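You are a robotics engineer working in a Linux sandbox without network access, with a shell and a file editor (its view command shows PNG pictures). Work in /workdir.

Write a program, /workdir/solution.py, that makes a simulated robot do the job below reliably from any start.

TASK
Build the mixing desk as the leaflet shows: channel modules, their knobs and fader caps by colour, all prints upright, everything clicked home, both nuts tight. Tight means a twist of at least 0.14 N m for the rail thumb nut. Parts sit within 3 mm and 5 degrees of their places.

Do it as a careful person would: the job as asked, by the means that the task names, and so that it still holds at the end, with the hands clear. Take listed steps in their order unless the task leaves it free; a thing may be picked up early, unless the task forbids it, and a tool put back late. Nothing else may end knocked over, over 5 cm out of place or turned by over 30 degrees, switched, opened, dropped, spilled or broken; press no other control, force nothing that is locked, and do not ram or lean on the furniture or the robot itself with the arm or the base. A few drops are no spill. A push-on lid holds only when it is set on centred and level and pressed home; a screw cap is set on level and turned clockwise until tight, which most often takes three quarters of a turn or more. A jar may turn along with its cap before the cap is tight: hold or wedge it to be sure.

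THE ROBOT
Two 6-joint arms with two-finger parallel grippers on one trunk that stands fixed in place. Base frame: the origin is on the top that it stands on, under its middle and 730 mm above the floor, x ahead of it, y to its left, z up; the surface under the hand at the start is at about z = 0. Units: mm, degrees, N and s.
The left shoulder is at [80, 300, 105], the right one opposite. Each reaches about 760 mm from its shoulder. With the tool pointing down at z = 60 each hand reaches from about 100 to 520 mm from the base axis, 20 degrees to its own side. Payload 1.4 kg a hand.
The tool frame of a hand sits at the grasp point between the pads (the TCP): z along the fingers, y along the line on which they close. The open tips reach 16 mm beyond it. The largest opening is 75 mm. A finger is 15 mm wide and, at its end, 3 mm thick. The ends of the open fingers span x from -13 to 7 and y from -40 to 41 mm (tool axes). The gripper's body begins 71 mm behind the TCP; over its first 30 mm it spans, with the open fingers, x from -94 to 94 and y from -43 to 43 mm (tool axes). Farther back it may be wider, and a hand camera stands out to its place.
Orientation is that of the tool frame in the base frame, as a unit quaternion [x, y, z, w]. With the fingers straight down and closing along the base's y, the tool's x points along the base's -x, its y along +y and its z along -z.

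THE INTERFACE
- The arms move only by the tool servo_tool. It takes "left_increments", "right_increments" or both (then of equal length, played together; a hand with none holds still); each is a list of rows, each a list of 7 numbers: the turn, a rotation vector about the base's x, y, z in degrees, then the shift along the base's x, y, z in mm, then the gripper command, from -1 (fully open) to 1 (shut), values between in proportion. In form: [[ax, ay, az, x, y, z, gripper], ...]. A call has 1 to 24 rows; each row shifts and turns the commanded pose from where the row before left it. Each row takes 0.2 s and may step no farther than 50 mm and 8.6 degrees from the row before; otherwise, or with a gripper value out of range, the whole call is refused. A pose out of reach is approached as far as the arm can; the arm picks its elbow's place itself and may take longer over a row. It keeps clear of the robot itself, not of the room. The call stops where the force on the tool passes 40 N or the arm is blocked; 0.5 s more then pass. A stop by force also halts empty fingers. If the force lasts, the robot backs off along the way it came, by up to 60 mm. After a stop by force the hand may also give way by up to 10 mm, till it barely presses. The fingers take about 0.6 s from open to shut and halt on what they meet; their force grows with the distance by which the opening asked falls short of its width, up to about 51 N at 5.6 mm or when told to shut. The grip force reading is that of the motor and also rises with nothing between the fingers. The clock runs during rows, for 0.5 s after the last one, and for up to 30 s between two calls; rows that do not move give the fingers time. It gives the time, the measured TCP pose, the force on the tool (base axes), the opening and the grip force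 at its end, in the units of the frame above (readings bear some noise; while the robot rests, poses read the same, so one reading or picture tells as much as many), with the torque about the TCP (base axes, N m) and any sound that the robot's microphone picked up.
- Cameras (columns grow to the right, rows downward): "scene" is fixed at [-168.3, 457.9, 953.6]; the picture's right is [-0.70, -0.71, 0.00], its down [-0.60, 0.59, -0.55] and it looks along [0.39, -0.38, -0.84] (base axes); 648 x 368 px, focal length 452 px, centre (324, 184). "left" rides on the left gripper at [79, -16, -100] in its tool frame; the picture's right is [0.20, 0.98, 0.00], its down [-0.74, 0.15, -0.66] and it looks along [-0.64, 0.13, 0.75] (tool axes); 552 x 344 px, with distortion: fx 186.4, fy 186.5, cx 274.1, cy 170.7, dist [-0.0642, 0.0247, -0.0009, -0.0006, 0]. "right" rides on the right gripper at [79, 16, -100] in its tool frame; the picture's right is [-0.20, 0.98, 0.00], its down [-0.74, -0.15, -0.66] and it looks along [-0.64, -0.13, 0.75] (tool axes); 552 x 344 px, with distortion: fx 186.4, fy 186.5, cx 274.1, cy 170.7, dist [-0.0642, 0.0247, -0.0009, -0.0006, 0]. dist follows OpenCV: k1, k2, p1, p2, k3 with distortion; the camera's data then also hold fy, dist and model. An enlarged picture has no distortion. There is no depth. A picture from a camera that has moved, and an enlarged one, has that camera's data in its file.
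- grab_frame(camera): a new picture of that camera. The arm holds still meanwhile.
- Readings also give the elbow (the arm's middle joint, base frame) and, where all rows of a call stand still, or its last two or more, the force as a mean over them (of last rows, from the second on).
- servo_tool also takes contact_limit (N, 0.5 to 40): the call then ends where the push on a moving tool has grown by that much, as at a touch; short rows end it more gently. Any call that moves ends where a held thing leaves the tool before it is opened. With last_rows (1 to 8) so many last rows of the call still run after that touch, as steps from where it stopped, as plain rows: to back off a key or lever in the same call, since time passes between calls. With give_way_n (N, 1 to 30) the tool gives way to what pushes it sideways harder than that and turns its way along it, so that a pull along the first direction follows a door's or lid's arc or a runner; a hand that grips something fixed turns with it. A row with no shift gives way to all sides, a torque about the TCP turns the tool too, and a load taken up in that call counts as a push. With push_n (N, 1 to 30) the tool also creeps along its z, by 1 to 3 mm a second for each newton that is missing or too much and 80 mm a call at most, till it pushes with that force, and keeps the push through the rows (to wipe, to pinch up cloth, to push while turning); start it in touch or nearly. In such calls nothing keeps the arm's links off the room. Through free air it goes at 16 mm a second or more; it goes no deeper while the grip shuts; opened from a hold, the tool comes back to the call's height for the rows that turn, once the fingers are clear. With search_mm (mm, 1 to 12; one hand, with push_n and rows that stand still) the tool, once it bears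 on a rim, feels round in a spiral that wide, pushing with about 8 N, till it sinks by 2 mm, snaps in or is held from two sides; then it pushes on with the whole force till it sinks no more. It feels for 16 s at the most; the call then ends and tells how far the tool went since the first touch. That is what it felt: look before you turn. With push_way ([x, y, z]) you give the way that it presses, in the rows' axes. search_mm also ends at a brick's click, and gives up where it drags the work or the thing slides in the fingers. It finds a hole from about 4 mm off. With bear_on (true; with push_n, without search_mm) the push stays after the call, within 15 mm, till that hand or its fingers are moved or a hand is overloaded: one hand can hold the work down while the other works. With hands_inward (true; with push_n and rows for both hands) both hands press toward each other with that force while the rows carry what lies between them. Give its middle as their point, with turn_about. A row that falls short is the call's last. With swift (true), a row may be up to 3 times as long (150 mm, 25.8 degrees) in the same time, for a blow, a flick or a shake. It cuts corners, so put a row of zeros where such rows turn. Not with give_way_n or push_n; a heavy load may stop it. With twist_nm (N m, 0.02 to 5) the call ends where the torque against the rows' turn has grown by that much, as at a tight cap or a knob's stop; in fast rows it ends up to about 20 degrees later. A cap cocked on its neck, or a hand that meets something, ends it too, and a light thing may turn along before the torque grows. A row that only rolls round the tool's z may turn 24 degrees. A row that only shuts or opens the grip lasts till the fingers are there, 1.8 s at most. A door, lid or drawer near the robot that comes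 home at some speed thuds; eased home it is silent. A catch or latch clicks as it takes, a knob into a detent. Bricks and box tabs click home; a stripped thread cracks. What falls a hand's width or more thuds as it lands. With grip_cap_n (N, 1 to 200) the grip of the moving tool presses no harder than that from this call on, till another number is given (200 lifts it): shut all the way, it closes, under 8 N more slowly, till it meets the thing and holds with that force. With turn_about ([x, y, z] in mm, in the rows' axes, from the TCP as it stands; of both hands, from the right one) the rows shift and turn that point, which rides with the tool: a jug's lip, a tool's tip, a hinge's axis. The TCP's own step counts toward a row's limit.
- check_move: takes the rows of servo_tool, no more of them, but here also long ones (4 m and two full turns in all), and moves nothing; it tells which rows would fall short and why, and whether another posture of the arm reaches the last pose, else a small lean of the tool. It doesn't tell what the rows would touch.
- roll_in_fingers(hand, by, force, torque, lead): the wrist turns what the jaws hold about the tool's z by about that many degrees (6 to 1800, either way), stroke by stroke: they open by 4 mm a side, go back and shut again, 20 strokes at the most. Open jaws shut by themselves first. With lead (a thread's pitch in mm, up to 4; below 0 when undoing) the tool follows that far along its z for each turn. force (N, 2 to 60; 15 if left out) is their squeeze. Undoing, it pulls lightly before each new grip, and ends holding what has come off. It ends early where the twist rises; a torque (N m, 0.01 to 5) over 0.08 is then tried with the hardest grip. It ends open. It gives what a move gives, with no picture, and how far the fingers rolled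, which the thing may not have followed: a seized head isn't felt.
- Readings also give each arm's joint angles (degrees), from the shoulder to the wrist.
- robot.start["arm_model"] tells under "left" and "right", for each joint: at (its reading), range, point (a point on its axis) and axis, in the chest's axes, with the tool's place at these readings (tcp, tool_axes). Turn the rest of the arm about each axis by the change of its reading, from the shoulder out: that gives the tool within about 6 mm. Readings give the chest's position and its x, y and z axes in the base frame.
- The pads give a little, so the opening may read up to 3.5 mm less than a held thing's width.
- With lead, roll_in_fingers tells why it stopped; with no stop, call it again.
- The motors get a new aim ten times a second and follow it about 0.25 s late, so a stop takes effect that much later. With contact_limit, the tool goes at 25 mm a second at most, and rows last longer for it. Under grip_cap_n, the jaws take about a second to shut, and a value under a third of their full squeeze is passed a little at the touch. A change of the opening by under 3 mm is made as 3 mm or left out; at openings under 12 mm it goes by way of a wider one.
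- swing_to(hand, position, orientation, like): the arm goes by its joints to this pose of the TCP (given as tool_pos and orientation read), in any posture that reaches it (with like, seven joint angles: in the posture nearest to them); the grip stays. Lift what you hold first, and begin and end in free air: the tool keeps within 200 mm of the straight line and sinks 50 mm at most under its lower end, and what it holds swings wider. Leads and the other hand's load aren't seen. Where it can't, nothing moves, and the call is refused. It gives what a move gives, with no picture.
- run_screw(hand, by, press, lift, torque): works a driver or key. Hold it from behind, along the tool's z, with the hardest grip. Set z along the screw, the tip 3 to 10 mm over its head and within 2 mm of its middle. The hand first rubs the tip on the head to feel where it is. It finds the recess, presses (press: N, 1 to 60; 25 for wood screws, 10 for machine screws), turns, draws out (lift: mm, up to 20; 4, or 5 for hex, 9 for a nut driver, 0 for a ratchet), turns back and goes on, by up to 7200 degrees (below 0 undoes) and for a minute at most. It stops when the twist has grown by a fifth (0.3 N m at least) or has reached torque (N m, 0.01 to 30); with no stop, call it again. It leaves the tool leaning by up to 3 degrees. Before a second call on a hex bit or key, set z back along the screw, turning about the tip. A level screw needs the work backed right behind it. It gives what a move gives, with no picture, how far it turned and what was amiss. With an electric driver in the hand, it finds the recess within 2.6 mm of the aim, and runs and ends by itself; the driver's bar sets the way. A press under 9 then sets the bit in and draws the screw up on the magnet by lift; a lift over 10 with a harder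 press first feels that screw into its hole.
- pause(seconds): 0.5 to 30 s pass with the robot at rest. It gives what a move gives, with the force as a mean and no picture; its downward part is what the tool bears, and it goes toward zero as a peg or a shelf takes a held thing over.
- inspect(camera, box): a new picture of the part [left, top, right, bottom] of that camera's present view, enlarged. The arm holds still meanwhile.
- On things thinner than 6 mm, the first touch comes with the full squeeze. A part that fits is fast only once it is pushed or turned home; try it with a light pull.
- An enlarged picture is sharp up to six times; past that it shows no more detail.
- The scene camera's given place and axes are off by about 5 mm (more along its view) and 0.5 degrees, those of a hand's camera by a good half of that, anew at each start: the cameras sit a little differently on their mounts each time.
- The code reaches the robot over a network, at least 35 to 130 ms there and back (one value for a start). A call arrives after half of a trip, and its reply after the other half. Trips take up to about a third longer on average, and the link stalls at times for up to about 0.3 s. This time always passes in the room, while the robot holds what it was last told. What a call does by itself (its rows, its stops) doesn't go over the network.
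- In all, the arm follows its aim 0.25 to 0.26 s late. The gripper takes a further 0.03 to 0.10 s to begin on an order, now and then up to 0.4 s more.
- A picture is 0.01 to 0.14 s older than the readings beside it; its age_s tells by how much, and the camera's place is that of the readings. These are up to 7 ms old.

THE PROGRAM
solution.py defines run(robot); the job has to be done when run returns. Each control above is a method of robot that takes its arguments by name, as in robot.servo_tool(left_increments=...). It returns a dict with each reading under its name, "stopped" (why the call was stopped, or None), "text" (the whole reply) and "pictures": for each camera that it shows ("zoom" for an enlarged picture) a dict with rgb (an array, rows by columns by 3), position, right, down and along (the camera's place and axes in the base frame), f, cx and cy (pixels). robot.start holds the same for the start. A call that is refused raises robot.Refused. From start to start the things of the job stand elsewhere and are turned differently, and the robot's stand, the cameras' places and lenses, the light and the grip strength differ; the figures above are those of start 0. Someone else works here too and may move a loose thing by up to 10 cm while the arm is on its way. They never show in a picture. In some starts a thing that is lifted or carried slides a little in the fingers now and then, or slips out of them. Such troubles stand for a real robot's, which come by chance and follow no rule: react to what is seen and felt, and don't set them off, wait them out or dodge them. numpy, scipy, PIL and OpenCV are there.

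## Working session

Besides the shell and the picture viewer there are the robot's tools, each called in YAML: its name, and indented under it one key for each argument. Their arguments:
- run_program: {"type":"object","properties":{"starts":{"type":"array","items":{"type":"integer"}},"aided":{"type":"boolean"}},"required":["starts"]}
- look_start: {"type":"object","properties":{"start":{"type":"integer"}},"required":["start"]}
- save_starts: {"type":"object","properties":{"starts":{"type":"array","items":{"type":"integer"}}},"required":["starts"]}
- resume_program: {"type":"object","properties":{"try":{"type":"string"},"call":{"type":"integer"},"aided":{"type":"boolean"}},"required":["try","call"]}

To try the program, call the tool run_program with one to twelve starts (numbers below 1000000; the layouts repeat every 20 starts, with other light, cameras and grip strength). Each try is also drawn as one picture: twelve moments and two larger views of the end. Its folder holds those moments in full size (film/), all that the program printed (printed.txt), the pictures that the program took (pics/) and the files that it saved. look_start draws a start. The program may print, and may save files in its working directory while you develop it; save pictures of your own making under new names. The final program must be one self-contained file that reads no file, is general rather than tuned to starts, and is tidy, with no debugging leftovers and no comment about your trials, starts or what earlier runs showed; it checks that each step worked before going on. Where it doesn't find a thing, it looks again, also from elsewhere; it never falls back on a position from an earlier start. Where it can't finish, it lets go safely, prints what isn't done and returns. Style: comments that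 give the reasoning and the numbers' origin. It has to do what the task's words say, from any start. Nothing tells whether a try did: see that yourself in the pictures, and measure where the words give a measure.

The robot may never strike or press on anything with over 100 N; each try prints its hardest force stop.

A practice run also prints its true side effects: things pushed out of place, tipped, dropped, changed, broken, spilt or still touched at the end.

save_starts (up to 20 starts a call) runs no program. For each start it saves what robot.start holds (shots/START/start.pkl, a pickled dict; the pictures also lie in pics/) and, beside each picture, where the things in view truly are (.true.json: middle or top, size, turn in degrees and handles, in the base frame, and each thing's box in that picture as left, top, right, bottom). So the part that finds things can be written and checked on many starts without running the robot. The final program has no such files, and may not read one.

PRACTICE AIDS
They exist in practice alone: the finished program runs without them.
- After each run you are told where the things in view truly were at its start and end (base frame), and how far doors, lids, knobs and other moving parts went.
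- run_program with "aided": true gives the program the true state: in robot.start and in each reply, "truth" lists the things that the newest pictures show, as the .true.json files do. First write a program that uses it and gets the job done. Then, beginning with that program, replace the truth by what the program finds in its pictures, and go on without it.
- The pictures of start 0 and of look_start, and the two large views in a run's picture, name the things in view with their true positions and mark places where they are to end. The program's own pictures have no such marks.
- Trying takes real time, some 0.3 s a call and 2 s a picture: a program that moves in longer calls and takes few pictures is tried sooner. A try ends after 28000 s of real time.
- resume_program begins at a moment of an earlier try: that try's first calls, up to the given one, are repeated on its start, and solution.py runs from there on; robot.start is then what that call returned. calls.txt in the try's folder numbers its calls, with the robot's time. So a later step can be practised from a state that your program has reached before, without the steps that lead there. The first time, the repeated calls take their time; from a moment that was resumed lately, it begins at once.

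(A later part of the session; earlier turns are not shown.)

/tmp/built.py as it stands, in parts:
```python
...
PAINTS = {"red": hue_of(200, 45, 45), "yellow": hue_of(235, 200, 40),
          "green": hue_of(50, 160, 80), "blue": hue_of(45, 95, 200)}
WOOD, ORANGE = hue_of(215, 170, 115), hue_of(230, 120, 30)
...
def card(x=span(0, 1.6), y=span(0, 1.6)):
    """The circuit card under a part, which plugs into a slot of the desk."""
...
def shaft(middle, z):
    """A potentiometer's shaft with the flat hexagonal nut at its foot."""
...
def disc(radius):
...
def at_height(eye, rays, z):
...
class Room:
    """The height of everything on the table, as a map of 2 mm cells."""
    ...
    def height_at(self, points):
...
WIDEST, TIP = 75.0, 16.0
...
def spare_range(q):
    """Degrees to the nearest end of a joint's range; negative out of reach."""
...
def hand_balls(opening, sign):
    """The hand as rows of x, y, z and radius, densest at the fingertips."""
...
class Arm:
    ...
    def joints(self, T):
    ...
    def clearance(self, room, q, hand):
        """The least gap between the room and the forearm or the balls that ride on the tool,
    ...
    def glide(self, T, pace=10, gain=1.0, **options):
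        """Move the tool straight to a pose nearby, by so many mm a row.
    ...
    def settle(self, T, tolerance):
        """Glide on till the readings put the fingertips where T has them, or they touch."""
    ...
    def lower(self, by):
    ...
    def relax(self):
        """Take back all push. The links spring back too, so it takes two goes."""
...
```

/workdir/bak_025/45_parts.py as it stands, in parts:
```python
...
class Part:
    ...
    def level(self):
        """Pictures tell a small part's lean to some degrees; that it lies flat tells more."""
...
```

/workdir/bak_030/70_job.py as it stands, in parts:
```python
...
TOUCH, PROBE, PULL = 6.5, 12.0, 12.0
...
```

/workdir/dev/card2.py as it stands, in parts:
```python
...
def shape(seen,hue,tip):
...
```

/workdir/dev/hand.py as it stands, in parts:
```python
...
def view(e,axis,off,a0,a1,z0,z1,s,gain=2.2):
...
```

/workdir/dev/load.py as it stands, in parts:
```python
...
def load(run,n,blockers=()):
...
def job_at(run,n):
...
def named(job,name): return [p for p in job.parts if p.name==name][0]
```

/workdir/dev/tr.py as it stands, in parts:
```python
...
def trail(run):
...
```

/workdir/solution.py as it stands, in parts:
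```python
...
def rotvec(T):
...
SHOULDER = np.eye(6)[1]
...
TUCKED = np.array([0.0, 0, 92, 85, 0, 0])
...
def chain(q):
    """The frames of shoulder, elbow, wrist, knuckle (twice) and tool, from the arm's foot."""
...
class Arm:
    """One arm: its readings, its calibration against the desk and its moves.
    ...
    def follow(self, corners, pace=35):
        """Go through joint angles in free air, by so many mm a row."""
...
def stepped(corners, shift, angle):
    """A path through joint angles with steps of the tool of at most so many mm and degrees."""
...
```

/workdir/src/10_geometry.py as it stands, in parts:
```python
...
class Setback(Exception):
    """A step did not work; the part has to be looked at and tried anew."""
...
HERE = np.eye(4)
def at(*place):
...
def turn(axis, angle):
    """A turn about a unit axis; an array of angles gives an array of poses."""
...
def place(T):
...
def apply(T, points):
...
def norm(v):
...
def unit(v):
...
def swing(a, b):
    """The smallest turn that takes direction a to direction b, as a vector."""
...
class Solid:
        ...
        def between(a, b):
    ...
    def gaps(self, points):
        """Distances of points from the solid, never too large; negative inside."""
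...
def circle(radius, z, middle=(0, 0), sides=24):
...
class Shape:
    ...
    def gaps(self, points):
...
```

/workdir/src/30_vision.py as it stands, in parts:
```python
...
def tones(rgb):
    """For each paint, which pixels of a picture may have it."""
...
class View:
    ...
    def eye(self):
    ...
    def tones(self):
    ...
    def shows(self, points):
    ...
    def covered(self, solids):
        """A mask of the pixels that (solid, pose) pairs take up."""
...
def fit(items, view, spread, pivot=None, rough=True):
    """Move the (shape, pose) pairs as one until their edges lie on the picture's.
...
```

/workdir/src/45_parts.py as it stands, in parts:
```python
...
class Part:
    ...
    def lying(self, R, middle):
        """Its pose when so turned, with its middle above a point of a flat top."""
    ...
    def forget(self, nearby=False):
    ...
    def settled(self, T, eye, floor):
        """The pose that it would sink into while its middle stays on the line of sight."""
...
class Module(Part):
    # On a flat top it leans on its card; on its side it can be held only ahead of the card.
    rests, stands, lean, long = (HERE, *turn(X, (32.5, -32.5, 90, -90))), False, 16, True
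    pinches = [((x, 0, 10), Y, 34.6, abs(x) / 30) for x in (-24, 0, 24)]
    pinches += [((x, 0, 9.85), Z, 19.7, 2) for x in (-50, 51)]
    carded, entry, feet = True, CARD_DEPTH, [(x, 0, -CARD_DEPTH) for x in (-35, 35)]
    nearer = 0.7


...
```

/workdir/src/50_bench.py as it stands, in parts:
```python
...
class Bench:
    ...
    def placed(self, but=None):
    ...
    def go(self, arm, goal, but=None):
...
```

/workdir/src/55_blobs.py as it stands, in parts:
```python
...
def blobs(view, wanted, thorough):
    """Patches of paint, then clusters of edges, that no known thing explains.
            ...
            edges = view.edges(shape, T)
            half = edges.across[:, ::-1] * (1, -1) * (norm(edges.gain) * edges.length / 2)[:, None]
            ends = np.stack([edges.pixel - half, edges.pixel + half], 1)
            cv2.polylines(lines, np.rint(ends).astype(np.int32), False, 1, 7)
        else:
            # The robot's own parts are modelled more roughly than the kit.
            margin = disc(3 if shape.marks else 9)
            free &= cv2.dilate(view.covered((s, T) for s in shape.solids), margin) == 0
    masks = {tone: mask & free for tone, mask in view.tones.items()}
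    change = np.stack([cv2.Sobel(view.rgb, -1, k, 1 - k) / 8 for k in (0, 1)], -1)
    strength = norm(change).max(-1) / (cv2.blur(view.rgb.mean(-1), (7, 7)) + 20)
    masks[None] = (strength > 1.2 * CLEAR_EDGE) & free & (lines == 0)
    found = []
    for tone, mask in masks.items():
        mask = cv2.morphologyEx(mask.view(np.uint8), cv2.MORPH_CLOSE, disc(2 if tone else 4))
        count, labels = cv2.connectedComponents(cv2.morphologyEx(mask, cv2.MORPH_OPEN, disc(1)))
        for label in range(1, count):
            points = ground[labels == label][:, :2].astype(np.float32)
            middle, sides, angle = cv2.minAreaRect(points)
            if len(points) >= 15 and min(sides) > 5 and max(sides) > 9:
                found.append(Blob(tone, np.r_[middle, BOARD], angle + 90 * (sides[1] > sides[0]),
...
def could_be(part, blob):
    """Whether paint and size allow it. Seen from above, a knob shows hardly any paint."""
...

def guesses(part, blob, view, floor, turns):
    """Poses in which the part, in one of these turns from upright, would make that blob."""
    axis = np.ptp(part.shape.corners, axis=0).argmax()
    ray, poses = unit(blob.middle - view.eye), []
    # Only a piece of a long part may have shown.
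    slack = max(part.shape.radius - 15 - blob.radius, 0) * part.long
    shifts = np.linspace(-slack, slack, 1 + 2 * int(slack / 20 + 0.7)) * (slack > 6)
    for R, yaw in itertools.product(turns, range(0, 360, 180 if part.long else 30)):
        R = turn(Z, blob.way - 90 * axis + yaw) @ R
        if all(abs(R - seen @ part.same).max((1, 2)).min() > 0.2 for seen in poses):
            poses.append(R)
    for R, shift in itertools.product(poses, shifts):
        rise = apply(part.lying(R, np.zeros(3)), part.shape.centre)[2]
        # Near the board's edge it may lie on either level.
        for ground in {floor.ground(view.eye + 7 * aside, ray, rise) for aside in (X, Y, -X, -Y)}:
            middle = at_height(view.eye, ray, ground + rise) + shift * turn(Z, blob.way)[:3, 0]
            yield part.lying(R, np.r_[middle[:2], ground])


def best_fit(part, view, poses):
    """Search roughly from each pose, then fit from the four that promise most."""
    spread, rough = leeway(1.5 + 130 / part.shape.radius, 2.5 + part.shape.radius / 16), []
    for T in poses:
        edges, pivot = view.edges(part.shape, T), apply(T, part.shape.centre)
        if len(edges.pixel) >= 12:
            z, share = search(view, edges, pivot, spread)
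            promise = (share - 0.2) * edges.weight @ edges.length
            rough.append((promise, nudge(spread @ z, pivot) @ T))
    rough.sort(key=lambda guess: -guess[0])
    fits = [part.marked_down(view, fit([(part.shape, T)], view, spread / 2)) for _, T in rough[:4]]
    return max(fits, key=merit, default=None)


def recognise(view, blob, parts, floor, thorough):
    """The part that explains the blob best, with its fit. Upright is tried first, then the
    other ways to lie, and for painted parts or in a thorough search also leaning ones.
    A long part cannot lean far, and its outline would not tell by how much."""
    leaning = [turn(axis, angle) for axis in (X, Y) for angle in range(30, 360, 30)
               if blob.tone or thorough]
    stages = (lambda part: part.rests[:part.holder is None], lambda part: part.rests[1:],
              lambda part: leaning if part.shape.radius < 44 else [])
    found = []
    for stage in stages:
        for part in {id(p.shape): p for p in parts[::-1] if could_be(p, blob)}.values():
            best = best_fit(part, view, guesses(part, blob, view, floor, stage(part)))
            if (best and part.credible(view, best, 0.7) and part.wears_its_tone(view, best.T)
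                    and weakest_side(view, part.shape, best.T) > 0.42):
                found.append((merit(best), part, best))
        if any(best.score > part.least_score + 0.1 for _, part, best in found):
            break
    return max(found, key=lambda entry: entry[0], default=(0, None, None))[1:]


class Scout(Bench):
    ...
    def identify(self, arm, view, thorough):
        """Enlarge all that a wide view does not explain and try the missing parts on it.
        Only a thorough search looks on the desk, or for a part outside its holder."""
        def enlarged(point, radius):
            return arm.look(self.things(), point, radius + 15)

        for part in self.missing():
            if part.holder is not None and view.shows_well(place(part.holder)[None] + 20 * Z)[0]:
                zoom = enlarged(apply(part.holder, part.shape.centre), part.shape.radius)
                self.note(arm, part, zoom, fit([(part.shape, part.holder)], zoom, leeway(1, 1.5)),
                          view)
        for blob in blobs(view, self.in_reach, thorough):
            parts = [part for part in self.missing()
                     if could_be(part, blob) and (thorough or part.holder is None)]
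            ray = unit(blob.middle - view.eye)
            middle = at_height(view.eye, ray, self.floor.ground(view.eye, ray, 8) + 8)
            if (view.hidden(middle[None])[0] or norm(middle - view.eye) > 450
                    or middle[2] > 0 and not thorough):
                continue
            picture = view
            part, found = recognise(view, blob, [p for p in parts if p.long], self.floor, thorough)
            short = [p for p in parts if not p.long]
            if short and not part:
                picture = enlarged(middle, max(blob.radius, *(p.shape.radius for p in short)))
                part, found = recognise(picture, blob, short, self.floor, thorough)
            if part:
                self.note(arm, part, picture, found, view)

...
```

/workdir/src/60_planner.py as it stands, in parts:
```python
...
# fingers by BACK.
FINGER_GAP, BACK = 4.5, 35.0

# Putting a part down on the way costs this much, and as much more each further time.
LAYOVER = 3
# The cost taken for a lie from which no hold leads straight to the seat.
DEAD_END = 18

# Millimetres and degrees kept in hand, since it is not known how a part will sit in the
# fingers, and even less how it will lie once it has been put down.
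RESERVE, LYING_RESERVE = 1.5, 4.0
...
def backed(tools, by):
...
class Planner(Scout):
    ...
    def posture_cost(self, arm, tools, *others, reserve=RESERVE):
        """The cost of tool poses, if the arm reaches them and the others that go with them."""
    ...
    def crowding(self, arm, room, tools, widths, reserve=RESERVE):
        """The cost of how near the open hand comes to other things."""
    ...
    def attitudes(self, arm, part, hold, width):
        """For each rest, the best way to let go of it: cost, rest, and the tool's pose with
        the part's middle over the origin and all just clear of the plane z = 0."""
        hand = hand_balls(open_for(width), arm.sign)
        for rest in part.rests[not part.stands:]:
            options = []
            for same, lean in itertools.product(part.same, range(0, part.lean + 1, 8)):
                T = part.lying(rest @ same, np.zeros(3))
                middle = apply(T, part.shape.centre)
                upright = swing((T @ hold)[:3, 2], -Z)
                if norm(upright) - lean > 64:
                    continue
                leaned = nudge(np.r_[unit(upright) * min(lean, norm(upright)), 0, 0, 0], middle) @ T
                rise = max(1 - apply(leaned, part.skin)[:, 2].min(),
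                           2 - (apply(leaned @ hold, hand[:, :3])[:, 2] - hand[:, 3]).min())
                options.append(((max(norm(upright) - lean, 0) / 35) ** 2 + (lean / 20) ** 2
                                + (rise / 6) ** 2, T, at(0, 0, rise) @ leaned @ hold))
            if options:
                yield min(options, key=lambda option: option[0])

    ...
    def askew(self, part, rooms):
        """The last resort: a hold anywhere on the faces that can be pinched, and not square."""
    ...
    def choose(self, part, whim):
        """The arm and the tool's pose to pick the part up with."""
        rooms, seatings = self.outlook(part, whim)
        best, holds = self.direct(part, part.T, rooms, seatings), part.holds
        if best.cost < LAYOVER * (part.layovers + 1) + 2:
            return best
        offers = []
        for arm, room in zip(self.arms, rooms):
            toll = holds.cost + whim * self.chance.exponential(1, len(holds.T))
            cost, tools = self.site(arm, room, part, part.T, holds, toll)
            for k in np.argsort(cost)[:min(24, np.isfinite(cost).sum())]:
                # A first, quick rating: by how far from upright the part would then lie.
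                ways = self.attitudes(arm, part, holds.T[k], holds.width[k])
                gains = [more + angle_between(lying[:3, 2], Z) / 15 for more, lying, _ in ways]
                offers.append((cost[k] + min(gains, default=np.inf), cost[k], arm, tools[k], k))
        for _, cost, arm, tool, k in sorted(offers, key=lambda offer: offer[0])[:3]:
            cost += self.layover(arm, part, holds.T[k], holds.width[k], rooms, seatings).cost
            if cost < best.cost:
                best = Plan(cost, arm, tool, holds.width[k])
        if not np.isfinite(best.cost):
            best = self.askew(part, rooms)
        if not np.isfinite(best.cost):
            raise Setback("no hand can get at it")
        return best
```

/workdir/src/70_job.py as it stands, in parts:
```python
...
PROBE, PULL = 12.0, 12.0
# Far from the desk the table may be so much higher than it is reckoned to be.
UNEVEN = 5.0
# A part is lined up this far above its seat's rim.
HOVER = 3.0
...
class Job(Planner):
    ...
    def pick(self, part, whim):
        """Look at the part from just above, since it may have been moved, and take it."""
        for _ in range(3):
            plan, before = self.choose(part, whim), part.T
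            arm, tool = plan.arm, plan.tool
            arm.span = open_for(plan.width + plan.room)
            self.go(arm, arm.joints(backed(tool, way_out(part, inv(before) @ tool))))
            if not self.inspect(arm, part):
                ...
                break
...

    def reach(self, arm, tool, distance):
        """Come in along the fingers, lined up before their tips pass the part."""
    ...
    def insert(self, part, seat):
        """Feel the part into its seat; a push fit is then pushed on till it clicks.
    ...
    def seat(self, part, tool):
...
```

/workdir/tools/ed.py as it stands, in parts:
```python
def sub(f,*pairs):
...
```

View /workdir/view/a.png

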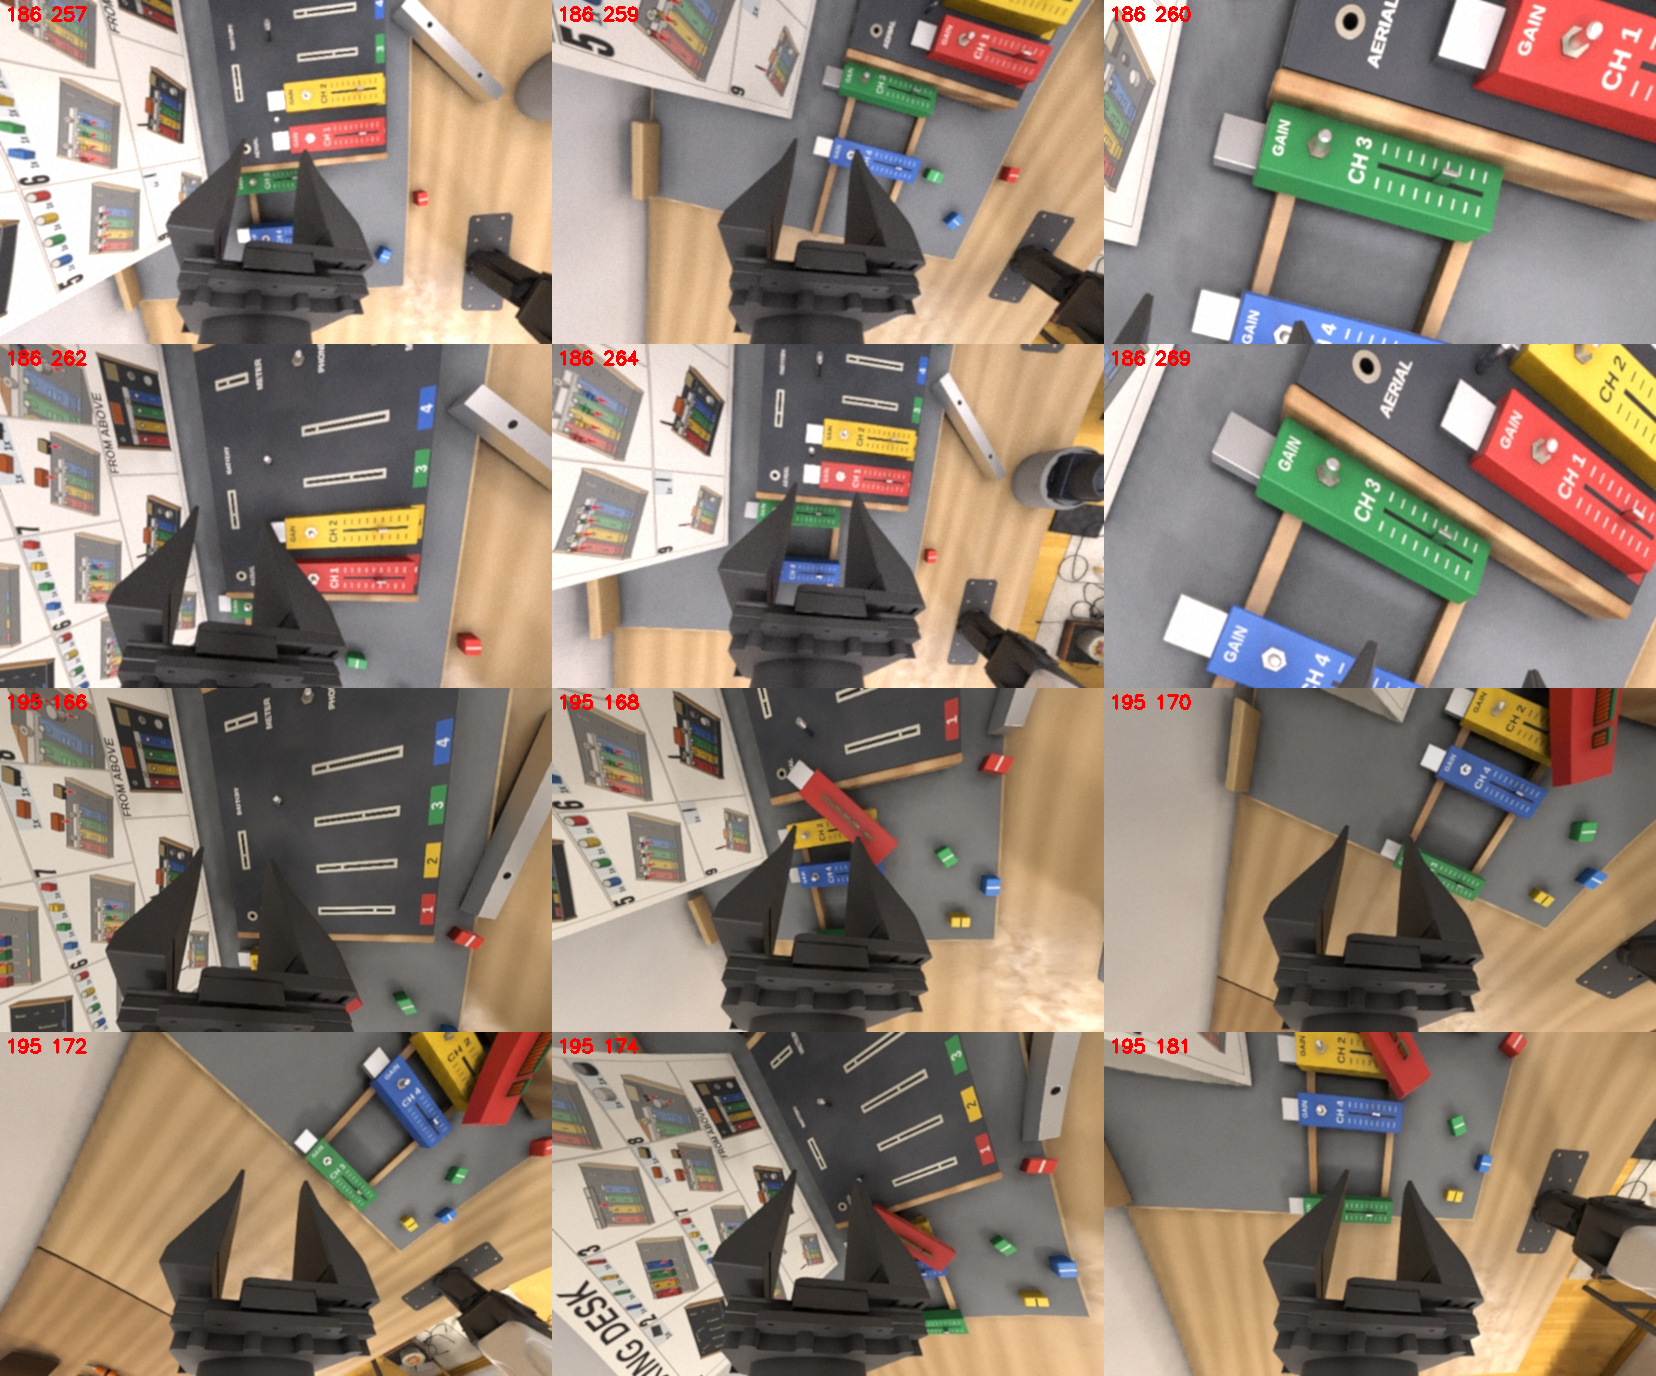

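```bash
cd /workdir
sed -n 75,159p src/20_shapes.py; sed -n 1,108p src/40_arm.py
```

```text
def board_shape():
    """The board that the desk stands on, with the aerial's block and the racks' bars."""
    solids = [box((-166.7, 344), (-348.6, 399), (TABLE, BOARD)),
              box(*(span(middle, 28) for middle in AERIAL_BLOCK), (BOARD, BLOCK_TOP))]
    bars = [(-9, 10, (176, 402)), (90.7, 10, (176, 402)),
            (91.3, 7, (-340, -281)), (114.8, 7, (-340, -281))]
    solids += [box(span(x, width), y, (BOARD, RACK_TOP)) for x, width, y in bars]
    solids += [box((82, 128), span(y, 7), (BOARD, RACK_TOP)) for y in (-225, -189)]
    return Shape(solids, pitch=6)


def print_on(colour):
    """Hue and lightness of the print: black on yellow, white on the rest."""
    return (NO_HUE, -1) if colour == "yellow" else (-PAINTS[colour], 1)


def module_shape(colour):
    top = MODULE_HEIGHT
    solids = [box((-60, 60), (-17.3, 17.3), (0, top), 0.99, hue=PAINTS[colour]),
              box((60, 82), (-12, 12), (0, TAB_HEIGHT)), card(x=(-35, 35)),
              box(span(FADER_X, 7.8), (-1.05, 1.05), (top, top + TANG_HEIGHT))]
    marks = [patch((-23.8, 0), (55.5, 2.9), top, light=-1)]
    marks += [patch((-50.6 + 6.63 * k, y), (0.8, 5.6), top, *print_on(colour))
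              for k in range(9) for y in (-8.9, 8.9)]
    return Shape(solids + shaft((GAIN_X, 0), top), marks, 3)


def rail_shape():
    holes = [bore(3.9, z, (0, y), seen=3) for z in (0, RAIL_HEIGHT) for y in (-52, 52)]
    return Shape([box((-9, 9), (-98, 98), (0, RAIL_HEIGHT))], holes, 3, mirrors=True)


def nut_shape():
    """A knurled drum on a narrower collar."""
    solids = [drum((10.9, 10.9), (3.9, 14.4)), drum((7, 7), (0, 3.9), seen=0.3)]
    return Shape(solids, [bore(3.2, 15), bore(3.2, 0)])


def knob_shape(radii, height, disc, hue=NO_HUE):
    """A fluted cone with a metal disc on top and the bore beneath."""
    marks = [Mark(circle(disc, height), -hue, 1), bore(3.1, 0)]
    return Shape([drum(radii, (0, height - 0.7), hue=hue)], marks)


def master_shape():
    """All mirror, with flutes 1 mm deep. The rim of its disc is lost in any glare."""
    marks = [Mark(circle(13.6, 20), seen=0.15), bore(3.1, 0)]
    return Shape([drum((17.2, 16), (0, 19.3), rough=0.5)], marks, mirrors=True)


def cap_shape(colour):
    body = box((-11.8, 11.8), (-7.8, 7.8), (0, 16), 1.5, hue=PAINTS[colour])
    slot = Mark(rectangle(span(0, 9), span(0, 2.8), 0)[::-1], light=-1)
    return Shape([body], [patch((0, 0), (2.3, 14.1), 16, *print_on(colour)), slot], 1.5)


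def battery_shape():
    """Its marks are the straight strokes of the word BATTERY."""
    stems = [(0.9, y, 9.3, y) for y in (26.4, 7.9, 0.7, -4.3, -12.4)]
    bars = [(8.6, 11.4, 8.6, -10), (5.1, -5.2, 5.1, -9.8), (1.6, -5.2, 1.6, -10)]
    word = strokes(26, 1.6, *stems, *bars, (0.9, 18.2, 9.3, 15.1, 0.9, 11.9),
                   (0.9, -22.8, 4.3, -22.8), (9.3, -19.7, 4.3, -22.8, 9.3, -25.9))
    body = box((-16.9, 16.9), (-35, 35), (0, 26), 2, hue=ORANGE)
    return Shape([body, card(y=(-20.5, 6.5)), card(y=(9.5, 20.5))], word)


def meter_shape():
    """Its marks are the face, the scale with its red end, the needle and the letters VU."""
    marks = [patch((0, 0), (31.5, 45.1), 22, light=1),
             *strokes(22, 0.9, (1.3, 18, 5.5, 12, 7.8, 5.5, 8.4, 0, 7.3, -7.5),
                      (3.2, 17.2, -13.8, 4.2)),
             *strokes(22, 1.7, (7.3, -7.5, 5, -13, 1.4, -17.6), hue=PAINTS["red"]),
             *strokes(22, 1.2, (-5.8, 5.6, -11.8, 3.3, -5.8, 1),
                      (-5.8, -0.7, -11.2, -0.7, -11.2, -4.8, -5.8, -4.8))]
    return Shape([box((-19, 19), (-26, 26), (0, 22), 1.5), card(x=(-14.5, 14.5))], marks)


def aerial_shape():
    """The black rod, its collar and the plug with its chamfer."""
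    solids = [drum((6.4, 4.3), (16.3, 78.1)), drum((6.45, 6.45), (0, 16.3)),
              drum((3.15, 3.15), (1.1 - PLUG_DEPTH, 0), sides=12),
              drum((1.8, 3.15), (-PLUG_DEPTH, 1.1 - PLUG_DEPTH), sides=12)]
    return Shape(solids, centre=33 * Z)


# --------------------------------------------------------------------------
# The arms
# --------------------------------------------------------------------------

# Axes, links and ranges as in robot.start["arm_model"]. The joints are waist,
# shoulder, elbow, wrist pitch, wrist side tilt and roll.
AXES = (Z, Y, Y, Y, X, Z)
LINKS = (at(20, 0, 0), at(0, 0, 264), at(-60, 0, 245), at(0, 0, 74), HERE, at(44, 0, 166.3))
LOWEST, HIGHEST = np.array([[-148, -88, 16, -88, -88, -118], [148, 118, 175, 88, 88, 118]])
SHOULDER = np.eye(6)[1]
# Drawn in, with the fingers down and as high as the wrist then allows.
TUCKED = np.array([0.0, 0, 92, 85, 0, 0])
WIDEST, TIP = 75.0, 16.0
UPPER_ARM = Shape([drum((37, 37), (-300, 40), sides=12)], pitch=400)
# What the readings miss, as standard deviations: the joints' zeros, their sag
# under the hand's weight, the pose of the arm's foot and the camera's mount.
ERRORS = np.array([0.1, 2, 2, 3, 3, 3] + [0.3] * 6 + [1, 1, 4, 30, 30, 12] + [0.5] * 3 + [2.5] * 3)
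# What even the calibrated readings miss: backlash and the links' bending.
PLAY = leeway(0.12, 0.5)
# Degrees by which each joint gives way to 1 N m, as read while pressing.
SOFTNESS = np.array([0.15, 0.12, 0.17, 4, 4, 4])
# The joints' friction shows as up to 5 N, so this much is a sure sign of contact.
TOUCH = 6.5


def chain(q):
    """The frames of shoulder, elbow, wrist, knuckle (twice) and tool, from the arm's foot."""
    links = (turn(axis, q[..., i]) @ LINKS[i] for i, axis in enumerate(AXES))
    return list(itertools.accumulate(links, np.matmul))


def solve(T):
    """The joint angles for tool poses given from the arm's foot; nan where there are none."""
    knuckle = apply(T, -place(LINKS[5]))
    waist = np.arctan2(knuckle[..., 1], knuckle[..., 0])
    M = turn(Z, -np.degrees(waist)) @ T
    pitch = np.arctan2(M[..., 0, 2], M[..., 2, 2]) % (2 * np.pi)
    out, up = norm(knuckle[..., :2]) - 20 - 74 * np.sin(pitch), knuckle[..., 2] - 74 * np.cos(pitch)
    upper, fore = 264, np.hypot(245, 60)
    with np.errstate(invalid="ignore"):
        bend = np.arccos((out ** 2 + up ** 2 - upper ** 2 - fore ** 2) / (2 * upper * fore))
    shoulder = np.arctan2(out, up) - np.arctan2(fore * np.sin(bend), upper + fore * np.cos(bend))
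    elbow = bend + np.arctan2(60, 245)
    side, roll = np.arcsin(np.clip(-M[..., 1, 2], -1, 1)), np.arctan2(M[..., 1, 0], M[..., 1, 1])
    return np.degrees(np.stack([waist, shoulder, elbow, pitch - shoulder - elbow, side, roll], -1))


def spare_range(q):
    """Degrees to the nearest end of a joint's range; negative out of reach."""
    return np.nan_to_num(np.minimum(q - LOWEST, HIGHEST - q).min(-1), nan=-99)


def levers(q, point):
    """About each joint, the lever of a downward force on a point of the tool."""
    frames = chain(q)
    point = apply(frames[5], point)
    return np.stack([dot(np.cross(Z, point - place(F)), F[..., :3, :3] @ axis)
                     for F, axis in zip([HERE] + frames, AXES)], -1)


def loads(q):
    """The levers of the hand's weight, each as a share of a long one."""
    return levers(q, (-29, 0, -96)) / (1, 400, 300, 150, 70, 15)


@functools.cache
def hand_shape(opening):
    """Fingers, body and drive in the tool frame."""
    # z, back edge, inner and outer face of a finger, from its tip to its root.
    levels = ((TIP, -4.9, 0, 2.5), (-9.6, -26.4, 0.6, 7.5), (-38, -51, 2.2, 19.6),
              (-49.3, -74, 2.9, 24.4), (-62, -96, 2, 27))
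    rings = [[rectangle((back, 7), sorted(side * (opening / 2 + t) for t in faces), z)
              for side in (-1, 1)] for z, back, *faces in levels]
    solids = [Solid(root, tip) for tips, roots in zip(rings, rings[1:])
              for tip, root in zip(tips, roots)]
    solids += [box((-97, 9), (-44, 44), (-88, -62)), drum((31, 31), (-166, -88), (-44, 0), 8)]
    return Shape(solids, pitch=50)


def balls(points, radius):
    return np.c_[points, np.full(len(points), radius)]


@functools.cache
def hand_balls(opening, sign):
    """The hand as rows of x, y, z and radius, densest at the fingertips."""
    solids = hand_shape(opening).solids
    camera = np.array([87, -18 * sign, -110])
    return np.vstack([balls(s.skin(4), 0) for s in solids[:2]]
                     + [balls(s.skin(12), 2) for s in solids[2:4]]
                     + [balls(s.skin(20), 7) for s in solids[4:]]
                     + [balls(np.linspace((-20, 0, -130), camera, 6), 14), balls([camera], 24)])


@functools.cache
def lookouts():
    """Joint angles that hold the hand, pointing more or less down, above all parts."""
    low, high = np.array([[-115, -25, 35, 45, -35, -112], [115, 55, 130, 85, 35, 112]])
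    q = np.random.default_rng(0).uniform(low, high, (60000, 6))
    T = chain(q)[5]
    return q[(abs(T[:, 2, 3] - 95) < 55) & (T[:, 2, 2] < -0.72) & (norm(T[:, :2, 3]) > 130)][:6000]


def camera_pose(picture):
    axes = np.c_[picture["right"], picture["down"], picture["along"]]
    return at(picture["position"]) @ nudge(np.r_[rotvec(axes), 0, 0, 0])
```

```bash
cd /workdir; sed -n 60,193p src/50_bench.py; cat dev/hook.py
```

```text
def good_desk(found, least=0.6):
    return found.score > least and found.length > 700


class Bench:
    """The two arms and all that is known to stand around them."""

    def __init__(self, robot, parts):
        self.arms = [Arm(robot, "left"), Arm(robot, "right")]
        self.parts, self.chance = parts, np.random.default_rng(1)
        self.fixtures, self.floor = [], None
        # The desk stands loose on its board; all is placed from where it stood at first.
        self.desk = HERE

    def in_reach(self, points):
        """Which places of the table a hand can get at."""
        feet = np.array([place(arm.stand)[:2] for arm in self.arms])
        near = norm(points[..., None, :2] - feet).min(-1) < 640
        return near & (points[..., 0] > feet[:, 0].mean() - 80) & (points[..., 0] < 315)

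    def other(self, arm):
        return self.arms[arm is self.arms[0]]

    def furnish(self):
        feet = [arm.base(arm.errors) for arm in self.arms]
        mast = at((place(feet[0]) - place(feet[1])) / 2) @ feet[1]
        mast[:3, :3] = self.arms[0].stand[:3, :3]
        self.fixtures = [(DESK, self.desk), (FURNITURE, HERE), (BACKDROP, HERE),
                         (MAST, mast @ at(-60, 0, -105)), *((PEDESTAL, F) for F in feet)]
        self.floor = Room(self.fixtures + [(p.shape, p.T) for p in self.parts if p.seated])

    def placed(self, but=None):
        return [(p.shape, p.T) for p in self.parts if p.T is not None and p is not but]

    def things(self, but=None):
        return self.fixtures + self.placed(but)

    def room(self, arm, but=None):
        """What an arm has to keep clear of while the other is parked."""
        other = self.other(arm)
        parked = other.base(other.errors) @ turn(Z, PARKING * other.sign)
        unseen = [(p.shape, p.likely) for p in self.parts if p.T is None and p.likely is not None]
        return Room([*self.placed(but), *unseen, (PARKED, parked)], self.floor)

    def parking(self, arm):
        return np.r_[PARKING * arm.sign, TUCKED[1:]]

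    def parked(self, arm):
        return abs(arm.q - self.parking(arm)).max() < 3

    def park(self, arm):
        if not self.parked(arm):
            arm.travel(self.room(arm), self.parking(arm))

    def go(self, arm, goal, but=None):
        self.park(self.other(arm))
        arm.travel(self.room(arm, but), goal)

    def attempt(self, arm, goal):
        """Go to a lookout, if a way can be found; there are always others to choose."""
        with contextlib.suppress(Setback):
            self.go(arm, goal)
            return True

    def viewpoint(self, arm, point, wish, distance, but=None):
        """The cheapest lookout that shows a point from about that far, and its cost.

        wish gives a further cost for joint angles and the places of the camera.
        """
        q = lookouts()
        C = arm.camera(q)
        local = apply(inv(C), point)
        slope = abs(local[:, :2] / np.maximum(local[:, 2:], 1) - (0, -0.1)) / (1.0, 0.6)
        steep = angle_between(place(C) - point, Z)
        cost = (slope.max(1) ** 2 + (steep / 35) ** 2 + ((norm(local) - distance) / 70) ** 2
                + abs(q - arm.q).max(1) / 150 + wish(q, place(C)) + 99 * (slope.max(1) > 1))
        best = np.argsort(cost)[:300]
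        room, hand = self.room(arm, but), hand_balls(round(arm.span), arm.sign)
        above = np.r_[point[:2], max(point[2], room.height_at(point)) + 3]
        hidden = hand_shape(round(arm.span)).hides(
            apply(arm.mount, local[best]), place(arm.mount), 10)
        fine = ~hidden & room.shows(above, place(C[best]))
        fine &= arm.clearance(room, q[best], hand) > 30
        return (cost[best][fine][0], q[best][fine][0]) if fine.any() else (np.inf, None)

    def visit(self, point, wish, distance, but=None):
        """Bring the better placed camera to look at a point; returns its arm, if any."""
        offers = []
        for arm in self.arms:
            cost, q = self.viewpoint(arm, point, wish, distance, but)
            offers.append((cost + 0.5 * self.parked(arm), q, arm))
        for _, q, arm in sorted(offers, key=lambda offer: offer[0]):
            if q is not None and self.attempt(arm, q):
                return arm

    def sweep(self, centre, size, margin):
        """Wide views that between them show a rectangle of the table, then a margin round it."""
        def outside(points):
            return norm(np.maximum(abs(points - centre)[:, :2] - np.divide(size, 2), 0))

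        def whim(q, eyes):
            return self.chance.uniform(0, 1, len(q))

        cells = np.mgrid[-500:340:30, -890:900:30, :1].reshape(3, -1).T.astype(float)
        cells[:, 2] = self.floor.height_at(cells) + 8
        cells = cells[self.in_reach(cells) & (self.floor.gaps(cells, np.zeros(1)) > 15)
                      & (cells[:, 2] < 10) & (outside(cells) < margin)]
        focus = place(min(self.arms, key=self.parked).tool)
        while len(cells):
            first = np.argmin(outside(cells) + 0.3 * norm(cells - focus))
            focus = cells[norm(cells - cells[first]) < 160].mean(0)
            arm = self.visit(focus, whim, 260)
            done = norm(cells - cells[first]) < 35
            if arm:
                view = arm.look(self.things())
                done |= view.shows_well(cells)
                yield arm, view
            cells = cells[~done]

    def find_desk(self):
        """Swing the drawn-in arms about until one sees the desk; from then on all is placed
        from it. Nothing is known yet of what stands where, so the hands go up first."""
        for arm in self.arms:
            arm.follow([arm.aim - 8 * SHOULDER, np.r_[arm.aim[0], TUCKED[1:]]])
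        for waist, arm in itertools.product((-35, 0, -60, 30), self.arms):
            arm.follow([np.r_[waist * arm.sign, TUCKED[1:]]])
            desk = spot_desk(arm.look([]), -TABLE)
            arm.follow([self.parking(arm)])
            if good_desk(desk):
                yaw = rotvec(desk.T)[2]
                for each in self.arms:
                    each.stand = inv(at(place(desk.T)[:2], -TABLE) @ turn(Z, yaw)) @ each.foot
                return self.furnish()
"""dev layer: logs pictures with their model poses"""
import core,pickle,time,os
from core import *
T0=time.time()
LOG=open('log.txt','a',buffering=1)
def log(*a): print(f'[{time.time()-T0:5.0f} c{Proxy.n}]',*a,file=LOG)
class Proxy:
    n=0;truth=None
    def __init__(s,r): s._r=r;s.start=r.start;s.Refused=r.Refused;s.last=r.start
    def __getattr__(s,k):
        f=getattr(s._r,k)
        def g(**kw):
            r=f(**kw);Proxy.n+=1
            if 'left_tool_pos' in r: s.last=r
            Proxy.truth=r.get('truth')
            if r.get('stopped'): log('STOPPED',r['stopped'])
            for l in r['text'].splitlines():
                if l.startswith('heard'): log(l)
            return r
        return g
os.makedirs('v',exist_ok=True)
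_init=View.__init__
def init(s,picture,T,blockers=()): _init(s,picture,T,blockers);s.picture=picture
View.__init__=init
_look=Arm.look
def look(s,*a,**k):
    v=_look(s,*a,**k);v.n=Proxy.n;v.truth=Proxy.truth
    pickle.dump(dict(truth=v.truth,png=cv2.imencode('.png',v.picture['rgb'][...,::-1])[1],pic={k:x for k,x in v.picture.items() if k!='rgb'},T=v.T,q=s.q,arm=s.name,opening=s.opening,errors=s.errors,cast=s.cast,stand=s.stand,mount=s.mount,frames=s.frames(s.q)),open(f'v/{v.n:04d}.pkl','wb'))
    return v
Arm.look=look
TRAIL=open('trail.pkl','ab')
_play=Arm.play
def play(s,path,*a,**k):
    a0=s.aim
    try: _play(s,path,*a,**k)
    finally: pickle.dump(('play',Proxy.n,s.name,a0,s.aim,s.q,s.force,s.torque,s.opening),TRAIL);TRAIL.flush()
Arm.play=play
```

```bash
cd /workdir; PYTHONPATH=tools python - <<'E'
from ed import *
# --- module rests
sub('45_parts.py',('''    # On a flat top it leans on its card; on its side it can be held only ahead of the card.
    rests, stands, lean, long = (HERE, *turn(X, (32.5, -32.5, 90, -90))), False, 16, True
''','''    # On a flat top it leans on its card or its shaft. From upside down, a hand can right it
    # only by way of standing it on end. On its side it can be held only ahead of the card.
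    rests = (HERE, *turn(X, (32.5, -32.5, 90, -90, 140, -140)), turn(Y, -90))
    stands, lean, long = False, 16, True
'''))
sub('60_planner.py',('''                upright = swing((T @ hold)[:3, 2], -Z)
                if norm(upright) - lean > 64:
                    continue
''','''                upright, tall = swing((T @ hold)[:3, 2], -Z), middle[2] > TALL
                if norm(upright) - lean > 64 or tall and lean:
                    continue
'''),('''                                + (rise / 6) ** 2, T, at(0, 0, rise) @ leaned @ hold))''',
'''                                + (rise / 6) ** 2 + 4 * tall, T, at(0, 0, rise) @ leaned @ hold))'''),
('''# The cost taken for a lie from which no hold leads straight to the seat.
DEAD_END = 18
''','''# The cost taken for a lie from which no hold leads straight to the seat.
DEAD_END = 18
# With its middle higher than this, a part that stands on end topples easily.
TALL = 50
'''),
('''        if not np.isfinite(best.cost):
            best = self.askew(part, rooms)
        if not np.isfinite(best.cost):
            raise Setback("no hand can get at it")
        return best
''','''        return best if np.isfinite(best.cost) else self.askew(part, rooms)

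    def haul(self, part):
        """How to drag a part to where there is more room round it: the arm, its pose with the
        shut fingertips just above the part, and the move."""
        chance, count = self.chance, 1500
        skin, own = apply(part.T, part.skin), Room([(part.shape, part.T)])
        tips = part.middle + chance.normal(0, part.shape.radius / 5, (count, 3))
        tips[:, 2] = own.height_at(tips)
        tools = (turn(Z, chance.uniform(0, 360, count)) @ turn(Y, 180 + chance.normal(0, 20, count))
                 @ turn(Z, chance.uniform(0, 360, count)) @ at(0, 0, -TIP))
        tools[:, :3, 3] += tips + UNEVEN * Z
        moves = unit(chance.normal(0, 1, (count, 3)) * (1, 1, 0))
        moves *= chance.uniform(25, 90, (count, 1))
        # The fingertips need a flat spot, and the part must not be drawn up against anything.
        slope = np.ptp(own.height_at(tips[:, None] + circle(4, 0, sides=8)), axis=1)
        others, offers = Room(self.placed(but=part), self.floor), []
        way = skin[::3] + np.linspace(0 * moves, moves, 10)[:, :, None]
        buried = np.maximum(others.height_at(way) - way[..., 2] - 2, 0).mean(-1)
        upper = skin[skin[:, 2] > part.middle[2]][::3]
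        freedom = others.gaps(upper + moves[:, None], np.zeros(len(upper))).min(-1)
        toll = (slope / 2 + 10 * (buried.max(0) - buried[0]) + np.maximum(18 - freedom, 0) / 2
                + norm(moves) / 40 + norm((tips - part.middle)[:, :2]) / 10
                + np.where(tips[:, 2] > part.middle[2], 0, np.inf))
        ends = tools.copy()
        ends[:, :3, 3] += moves
        for arm in self.arms:
            cost = toll + self.posture_cost(arm, tools, ends, at(0, 0, BACK) @ tools)
            best, room = np.argsort(cost)[:min(np.isfinite(cost).sum(), 200)], self.room(arm, part)
            for poses in (tools[best], ends[best]):
                cost[best] += self.crowding(arm, room, poses, np.full(len(best), -2 * FINGER_GAP))
            offers += [(cost[k], arm, tools[k], moves[k]) for k in best if np.isfinite(cost[k])]
        if not offers:
            raise Setback("no hand can get at it")
        return min(offers, key=lambda offer: offer[0])[1:]
'''),
('''FINGER_GAP, BACK = 4.5, 35.0
''','''FINGER_GAP, BACK = 4.5, 35.0
# Far from the desk the table may be so much higher than it is reckoned to be.
UNEVEN = 5.0
'''))
sub('70_job.py',('''# Far from the desk the table may be so much higher than it is reckoned to be.
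UNEVEN = 5.0
''',''),
('''            arm, tool = plan.arm, plan.tool
''','''            if not np.isfinite(plan.cost):
                self.drag(part)
                raise Setback("no hand could get round it, so it has been dragged aside")
            arm, tool = plan.arm, plan.tool
'''),
('''    def reach(self, arm, tool, distance):''','''    def drag(self, part):
        """Lay the shut fingertips on the part and draw it along, pressing lightly."""
        arm, tool, move = self.haul(part)
        arm.span = 0
        self.go(arm, arm.joints(at(0, 0, BACK) @ tool))
        part.forget()
        arm.settle(tool, 2.0)
        start = place(arm.tool)
        for _ in range(40):
            gone = place(arm.tool) - start
            if gone @ unit(move) > norm(move) or gone[2] < -20 or norm(arm.force[:2]) > PULL:
                break
            # Upwards the arm gives by a millimetre to some 4 N.
            rise = np.clip((arm.force[2] - TOUCH - 2) / 4, -2, 2)
            arm.glide(at(6 * unit(move) * (arm.force[2] > TOUCH - 1) + rise * Z) @ arm.tool)
        arm.relax()
        arm.lower(-BACK)
        arm.span = WIDEST

    def reach(self, arm, tool, distance):'''))
# --- looking at tall things
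sub('50_bench.py',('''        room, hand = self.room(arm, but), hand_balls(round(arm.span), arm.sign)
        above = np.r_[point[:2], max(point[2], room.height_at(point)) + 3]
''','''        around, hand = self.room(arm, but), hand_balls(round(arm.span), arm.sign)
        above = np.r_[point[:2], max(point[2], around.height_at(point)) + 3]
'''),('''room.shows(above, place(C[best]))
        fine &= arm.clearance(room, q[best], hand) > 30''','''around.shows(above, place(C[best]))
        fine &= arm.clearance(self.room(arm), q[best], hand) > 30'''))
# --- recognition
between('55_blobs.py','def guesses(','def best_fit','''def guesses(part, blob, view, floor, turns):
    """Poses in which the part, in one of these turns from upright, would make that blob."""
    axis = np.ptp(part.shape.corners, axis=0).argmax()
    ray, poses = unit(blob.middle - view.eye), []
    # Only a piece of a long part may have shown.
    slack = max(part.shape.radius - 15 - blob.radius, 0) * part.long
    shifts = np.linspace(-slack, slack, 1 + 2 * int(slack / 20 + 0.7)) * (slack > 6)
    for lie in turns:
        for yaw in range(0, 360, 180 if part.long and abs(lie[2, axis]) < 0.7 else 30):
            R = turn(Z, blob.way - 90 * axis + yaw) @ lie
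            if all(abs(R - seen @ part.same).max((1, 2)).min() > 0.2 for seen in poses):
                poses.append(R)
    for R, shift in itertools.product(poses, shifts):
        rise = apply(part.lying(R, np.zeros(3)), part.shape.centre)[2]
        # Near the board's edge it may lie on either level.
        for ground in {floor.ground(view.eye + 7 * aside, ray, rise) for aside in (X, Y, -X, -Y)}:
            middle = at_height(view.eye, ray, ground + rise) + shift * turn(Z, blob.way)[:3, 0]
            yield part.lying(R, np.r_[middle[:2], ground])


def propped(part, blob, view, floor):
    """Poses in which the part leans on something. The outline of a long one does not tell
    by how much, but what it lies across does."""
    if not part.long:
        return guesses(part, blob, view, floor, [turn(axis, angle) for axis in (X, Y)
                                                 for angle in range(30, 360, 30)])
    axis = np.eye(3)[np.ptp(part.shape.corners, axis=0).argmax()]
    rolled = guesses(part, blob, view, floor, turn(axis, np.arange(0, 360, 45)))
    return [part.settled(T, view.eye, floor) for T in rolled]


''')
between('55_blobs.py','def recognise(','            if (best and part.credible','''def recognise(view, blob, parts, floor, thorough):
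    """The part that explains the blob best, with its fit. Upright is tried first, then the
    other ways to lie, and for painted parts or in a thorough search also leaning ones."""
    stages = (lambda part: guesses(part, blob, view, floor, part.rests[:part.holder is None]),
              lambda part: guesses(part, blob, view, floor, part.rests[1:]),
              lambda part: propped(part, blob, view, floor)
              if thorough or blob.tone and not part.long else [])
    found = []
    for stage in stages:
        for part in {id(p.shape): p for p in parts[::-1] if could_be(p, blob)}.values():
            best = best_fit(part, view, stage(part))
''')
sub('55_blobs.py',('''        Only a thorough search looks on the desk, or for a part outside its holder."""''',
'''        Only a thorough search looks on top of things, or for a part outside its holder."""'''),
('''        for blob in blobs(view, self.in_reach, thorough):
''','''        floor = Room(self.placed(), self.floor) if thorough else self.floor
        for blob in blobs(view, self.in_reach, thorough):
'''),('self.floor.ground(view.eye, ray, 8) + 8)','floor.ground(view.eye, ray, 8) + 8)'),
('[p for p in parts if p.long], self.floor, thorough)','[p for p in parts if p.long], floor, thorough)'),
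('recognise(picture, blob, short, self.floor, thorough)','recognise(picture, blob, short, floor, thorough)'),
('''    masks = {tone: mask & free for tone, mask in view.tones.items()}
''','''    masks = {tone: mask & free for tone, mask in view.tones.items()}
    for tone, hue in PAINTS.items():
        known = [(s, T) for shape, T in view.blockers for s in shape.solids if s.hue @ hue > 0.99]
        masks[tone] &= cv2.dilate(view.covered(known), disc(2)) == 0
'''))
E
sed -n 1,226p src/10_geometry.py | grep -n "def \|class " | tr '\n' ';' | cut -c1-1500
python - <<'E'
import sys;sys.path.insert(0,'/workdir/dev')
from load import *
print({(a,b):round(float(h@g),3) for a,h in PAINTS.items() for b,g in [*PAINTS.items(),('wood',WOOD),('orange',ORANGE)] if a!=b and h@g>.8})
job=job_at('032_start160',593);p=named(job,'green knob');pl=job.choose(p,0);q=pl.arm.joints(np.array([pl.tool,backed(pl.tool,35),at(0,0,p.lift)@pl.tool]));print(pl.cost,q,spare_range(q))
job=job_at('032_start167',573);p=named(job,'red fader cap');pl=job.choose(p,0);q=pl.arm.joints(np.array([pl.tool,backed(pl.tool,35),at(0,0,p.lift)@pl.tool]));print(pl.cost,q,spare_range(q))
f=open('/workdir/runs/032_start160/trail.pkl','rb')
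while True:
    t=pickle.load(f)
    if 595<=t[1]<=600: print(t[1],t[4],t[5],t[6])
    if t[1]>600: break
E
```

```text
16:class Setback(Exception):;28:def at(*place):;34:def turn(axis, angle):;42:def place(T):;46:def rotvec(T):;50:def apply(T, points):;55:def nudge(step, pivot=np.zeros(3)):;60:def step_of(move, pivot):;65:def norm(v):;69:def unit(v):;73:def dot(a, b):;77:def angle_between(a, b):;81:def swing(a, b):;95:class Solid:;104:    def __init__(self, lower, upper, hue=NO_HUE, soft=0.0, seen=1.0, rough=ROUGH):;117:    def edges(self):;126:    def skin(self, pitch):;128:        def between(a, b):;140:    def gaps(self, points):;144:    def hides(self, points, eye, margin):;155:def rectangle(x, y, z):;159:def circle(radius, z, middle=(0, 0), sides=24):;164:def span(middle, length):;168:def box(x, y, z, soft=0.0, **looks):;173:def drum(radii, z, middle=(0, 0), sides=24, **looks):;182:class Shape:;188:    def __init__(self, solids, marks=(), pitch=2.0, mirrors=False, centre=None):;192:        def spread_along(a, b, *features):;214:    def hides(self, points, eye, margin, owner=-1):;225:    def gaps(self, points):;
{('red', 'wood'): 0.836, ('red', 'orange'): 0.893, ('yellow', 'wood'): 0.956, ('yellow', 'orange'): 0.916}
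7.857015393453934 [[ 92.51 -15.18 154.98  44.1   35.36 -90.52]
 [ 99.86 -17.35 148.84  57.25  34.43 -81.78]
 [ 92.28 -19.8  150.98  52.56  35.38 -90.8 ]] [20.02 26.16 24.02]
3.6493043476472087 [[-102.2   -22.33  156.24   60.07  -23.75   57.93]
 [-108.41  -23.36  149.13   70.77  -22.28   51.38]
 [-102.2   -25.89  152.     67.88  -23.75   57.92]] [18.76 17.23 20.12]
595 [ 99.86 -17.35 148.84  57.25  34.43 -81.78] [ 98.93 -17.52 147.42  57.58  33.68 -78.25] [0.  0.  0.3]
597 [100.14 -21.1  152.99  53.9   35.81 -84.39] [ 98.9  -17.68 147.48  57.5   33.6  -78.4 ] [0.81 0.79 0.3 ]
598 [100.91 -24.63 157.81  50.46  37.64 -88.65] [ 98.9  -17.68 147.48  57.5   33.6  -78.4 ] [-0.19  0.7   0.1 ]
599 [101.68 -28.16 162.62  47.01  39.46 -92.9 ] [ 98.9  -17.58 147.43  57.55  33.6  -78.4 ] [-0.29  0.4   1.  ]
600 [102.45 -31.77 167.47  43.52  41.29 -97.15] [ 98.9  -17.58 147.43  57.55  33.6  -78.4 ] [ 0.61  0.39 -0.3 ]
```

```bash
cd /workdir; cat > dev/probe.py <<'E'
import sys;sys.path.insert(0,'/workdir/dev')
from core import *
def run(robot):
    arm=Arm(robot,'right');arm.follow([arm.aim-8*SHOULDER,np.r_[arm.aim[0],TUCKED[1:]]]);arm.follow([np.r_[90,TUCKED[1:]]]);arm.follow([np.array([90,-10,135,60,0,0.])])
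    rng=np.random.default_rng(0);out=[]
    Q=[np.array([92.51,-15.18,154.98,44.1,35.36,-90.52]),np.array([99.86,-21,153,53.9,35.8,-84.4])]
    while len(Q)<500:
        q=rng.uniform((-130,-40,125,10,-55,-115),(130,20,173,88,55,115));T=arm.foot@chain(q)[5]
        if 5<T[2,3]<140 and T[2,2]<-.5 and spare_range(q)>2: Q.append(q)
    for q in Q:
        T=chain(stepped([arm.aim,q],2000,40))[5]
        rows=np.c_[rotvec(T[1:]@inv(T[:-1])),np.diff(place(T),axis=0),np.full(len(T)-1,0.)].round(4)
        try: t=robot.check_move(right_increments=rows.tolist())['text']
        except robot.Refused as e: t='REFUSED '+str(e)
        out.append((q,len(rows),t))
    pickle.dump(out,open('probe.pkl','wb'))
    for o in out[:6]: print(o)
E
cp dev/probe.py solution.py
```

```text
(no output)
```

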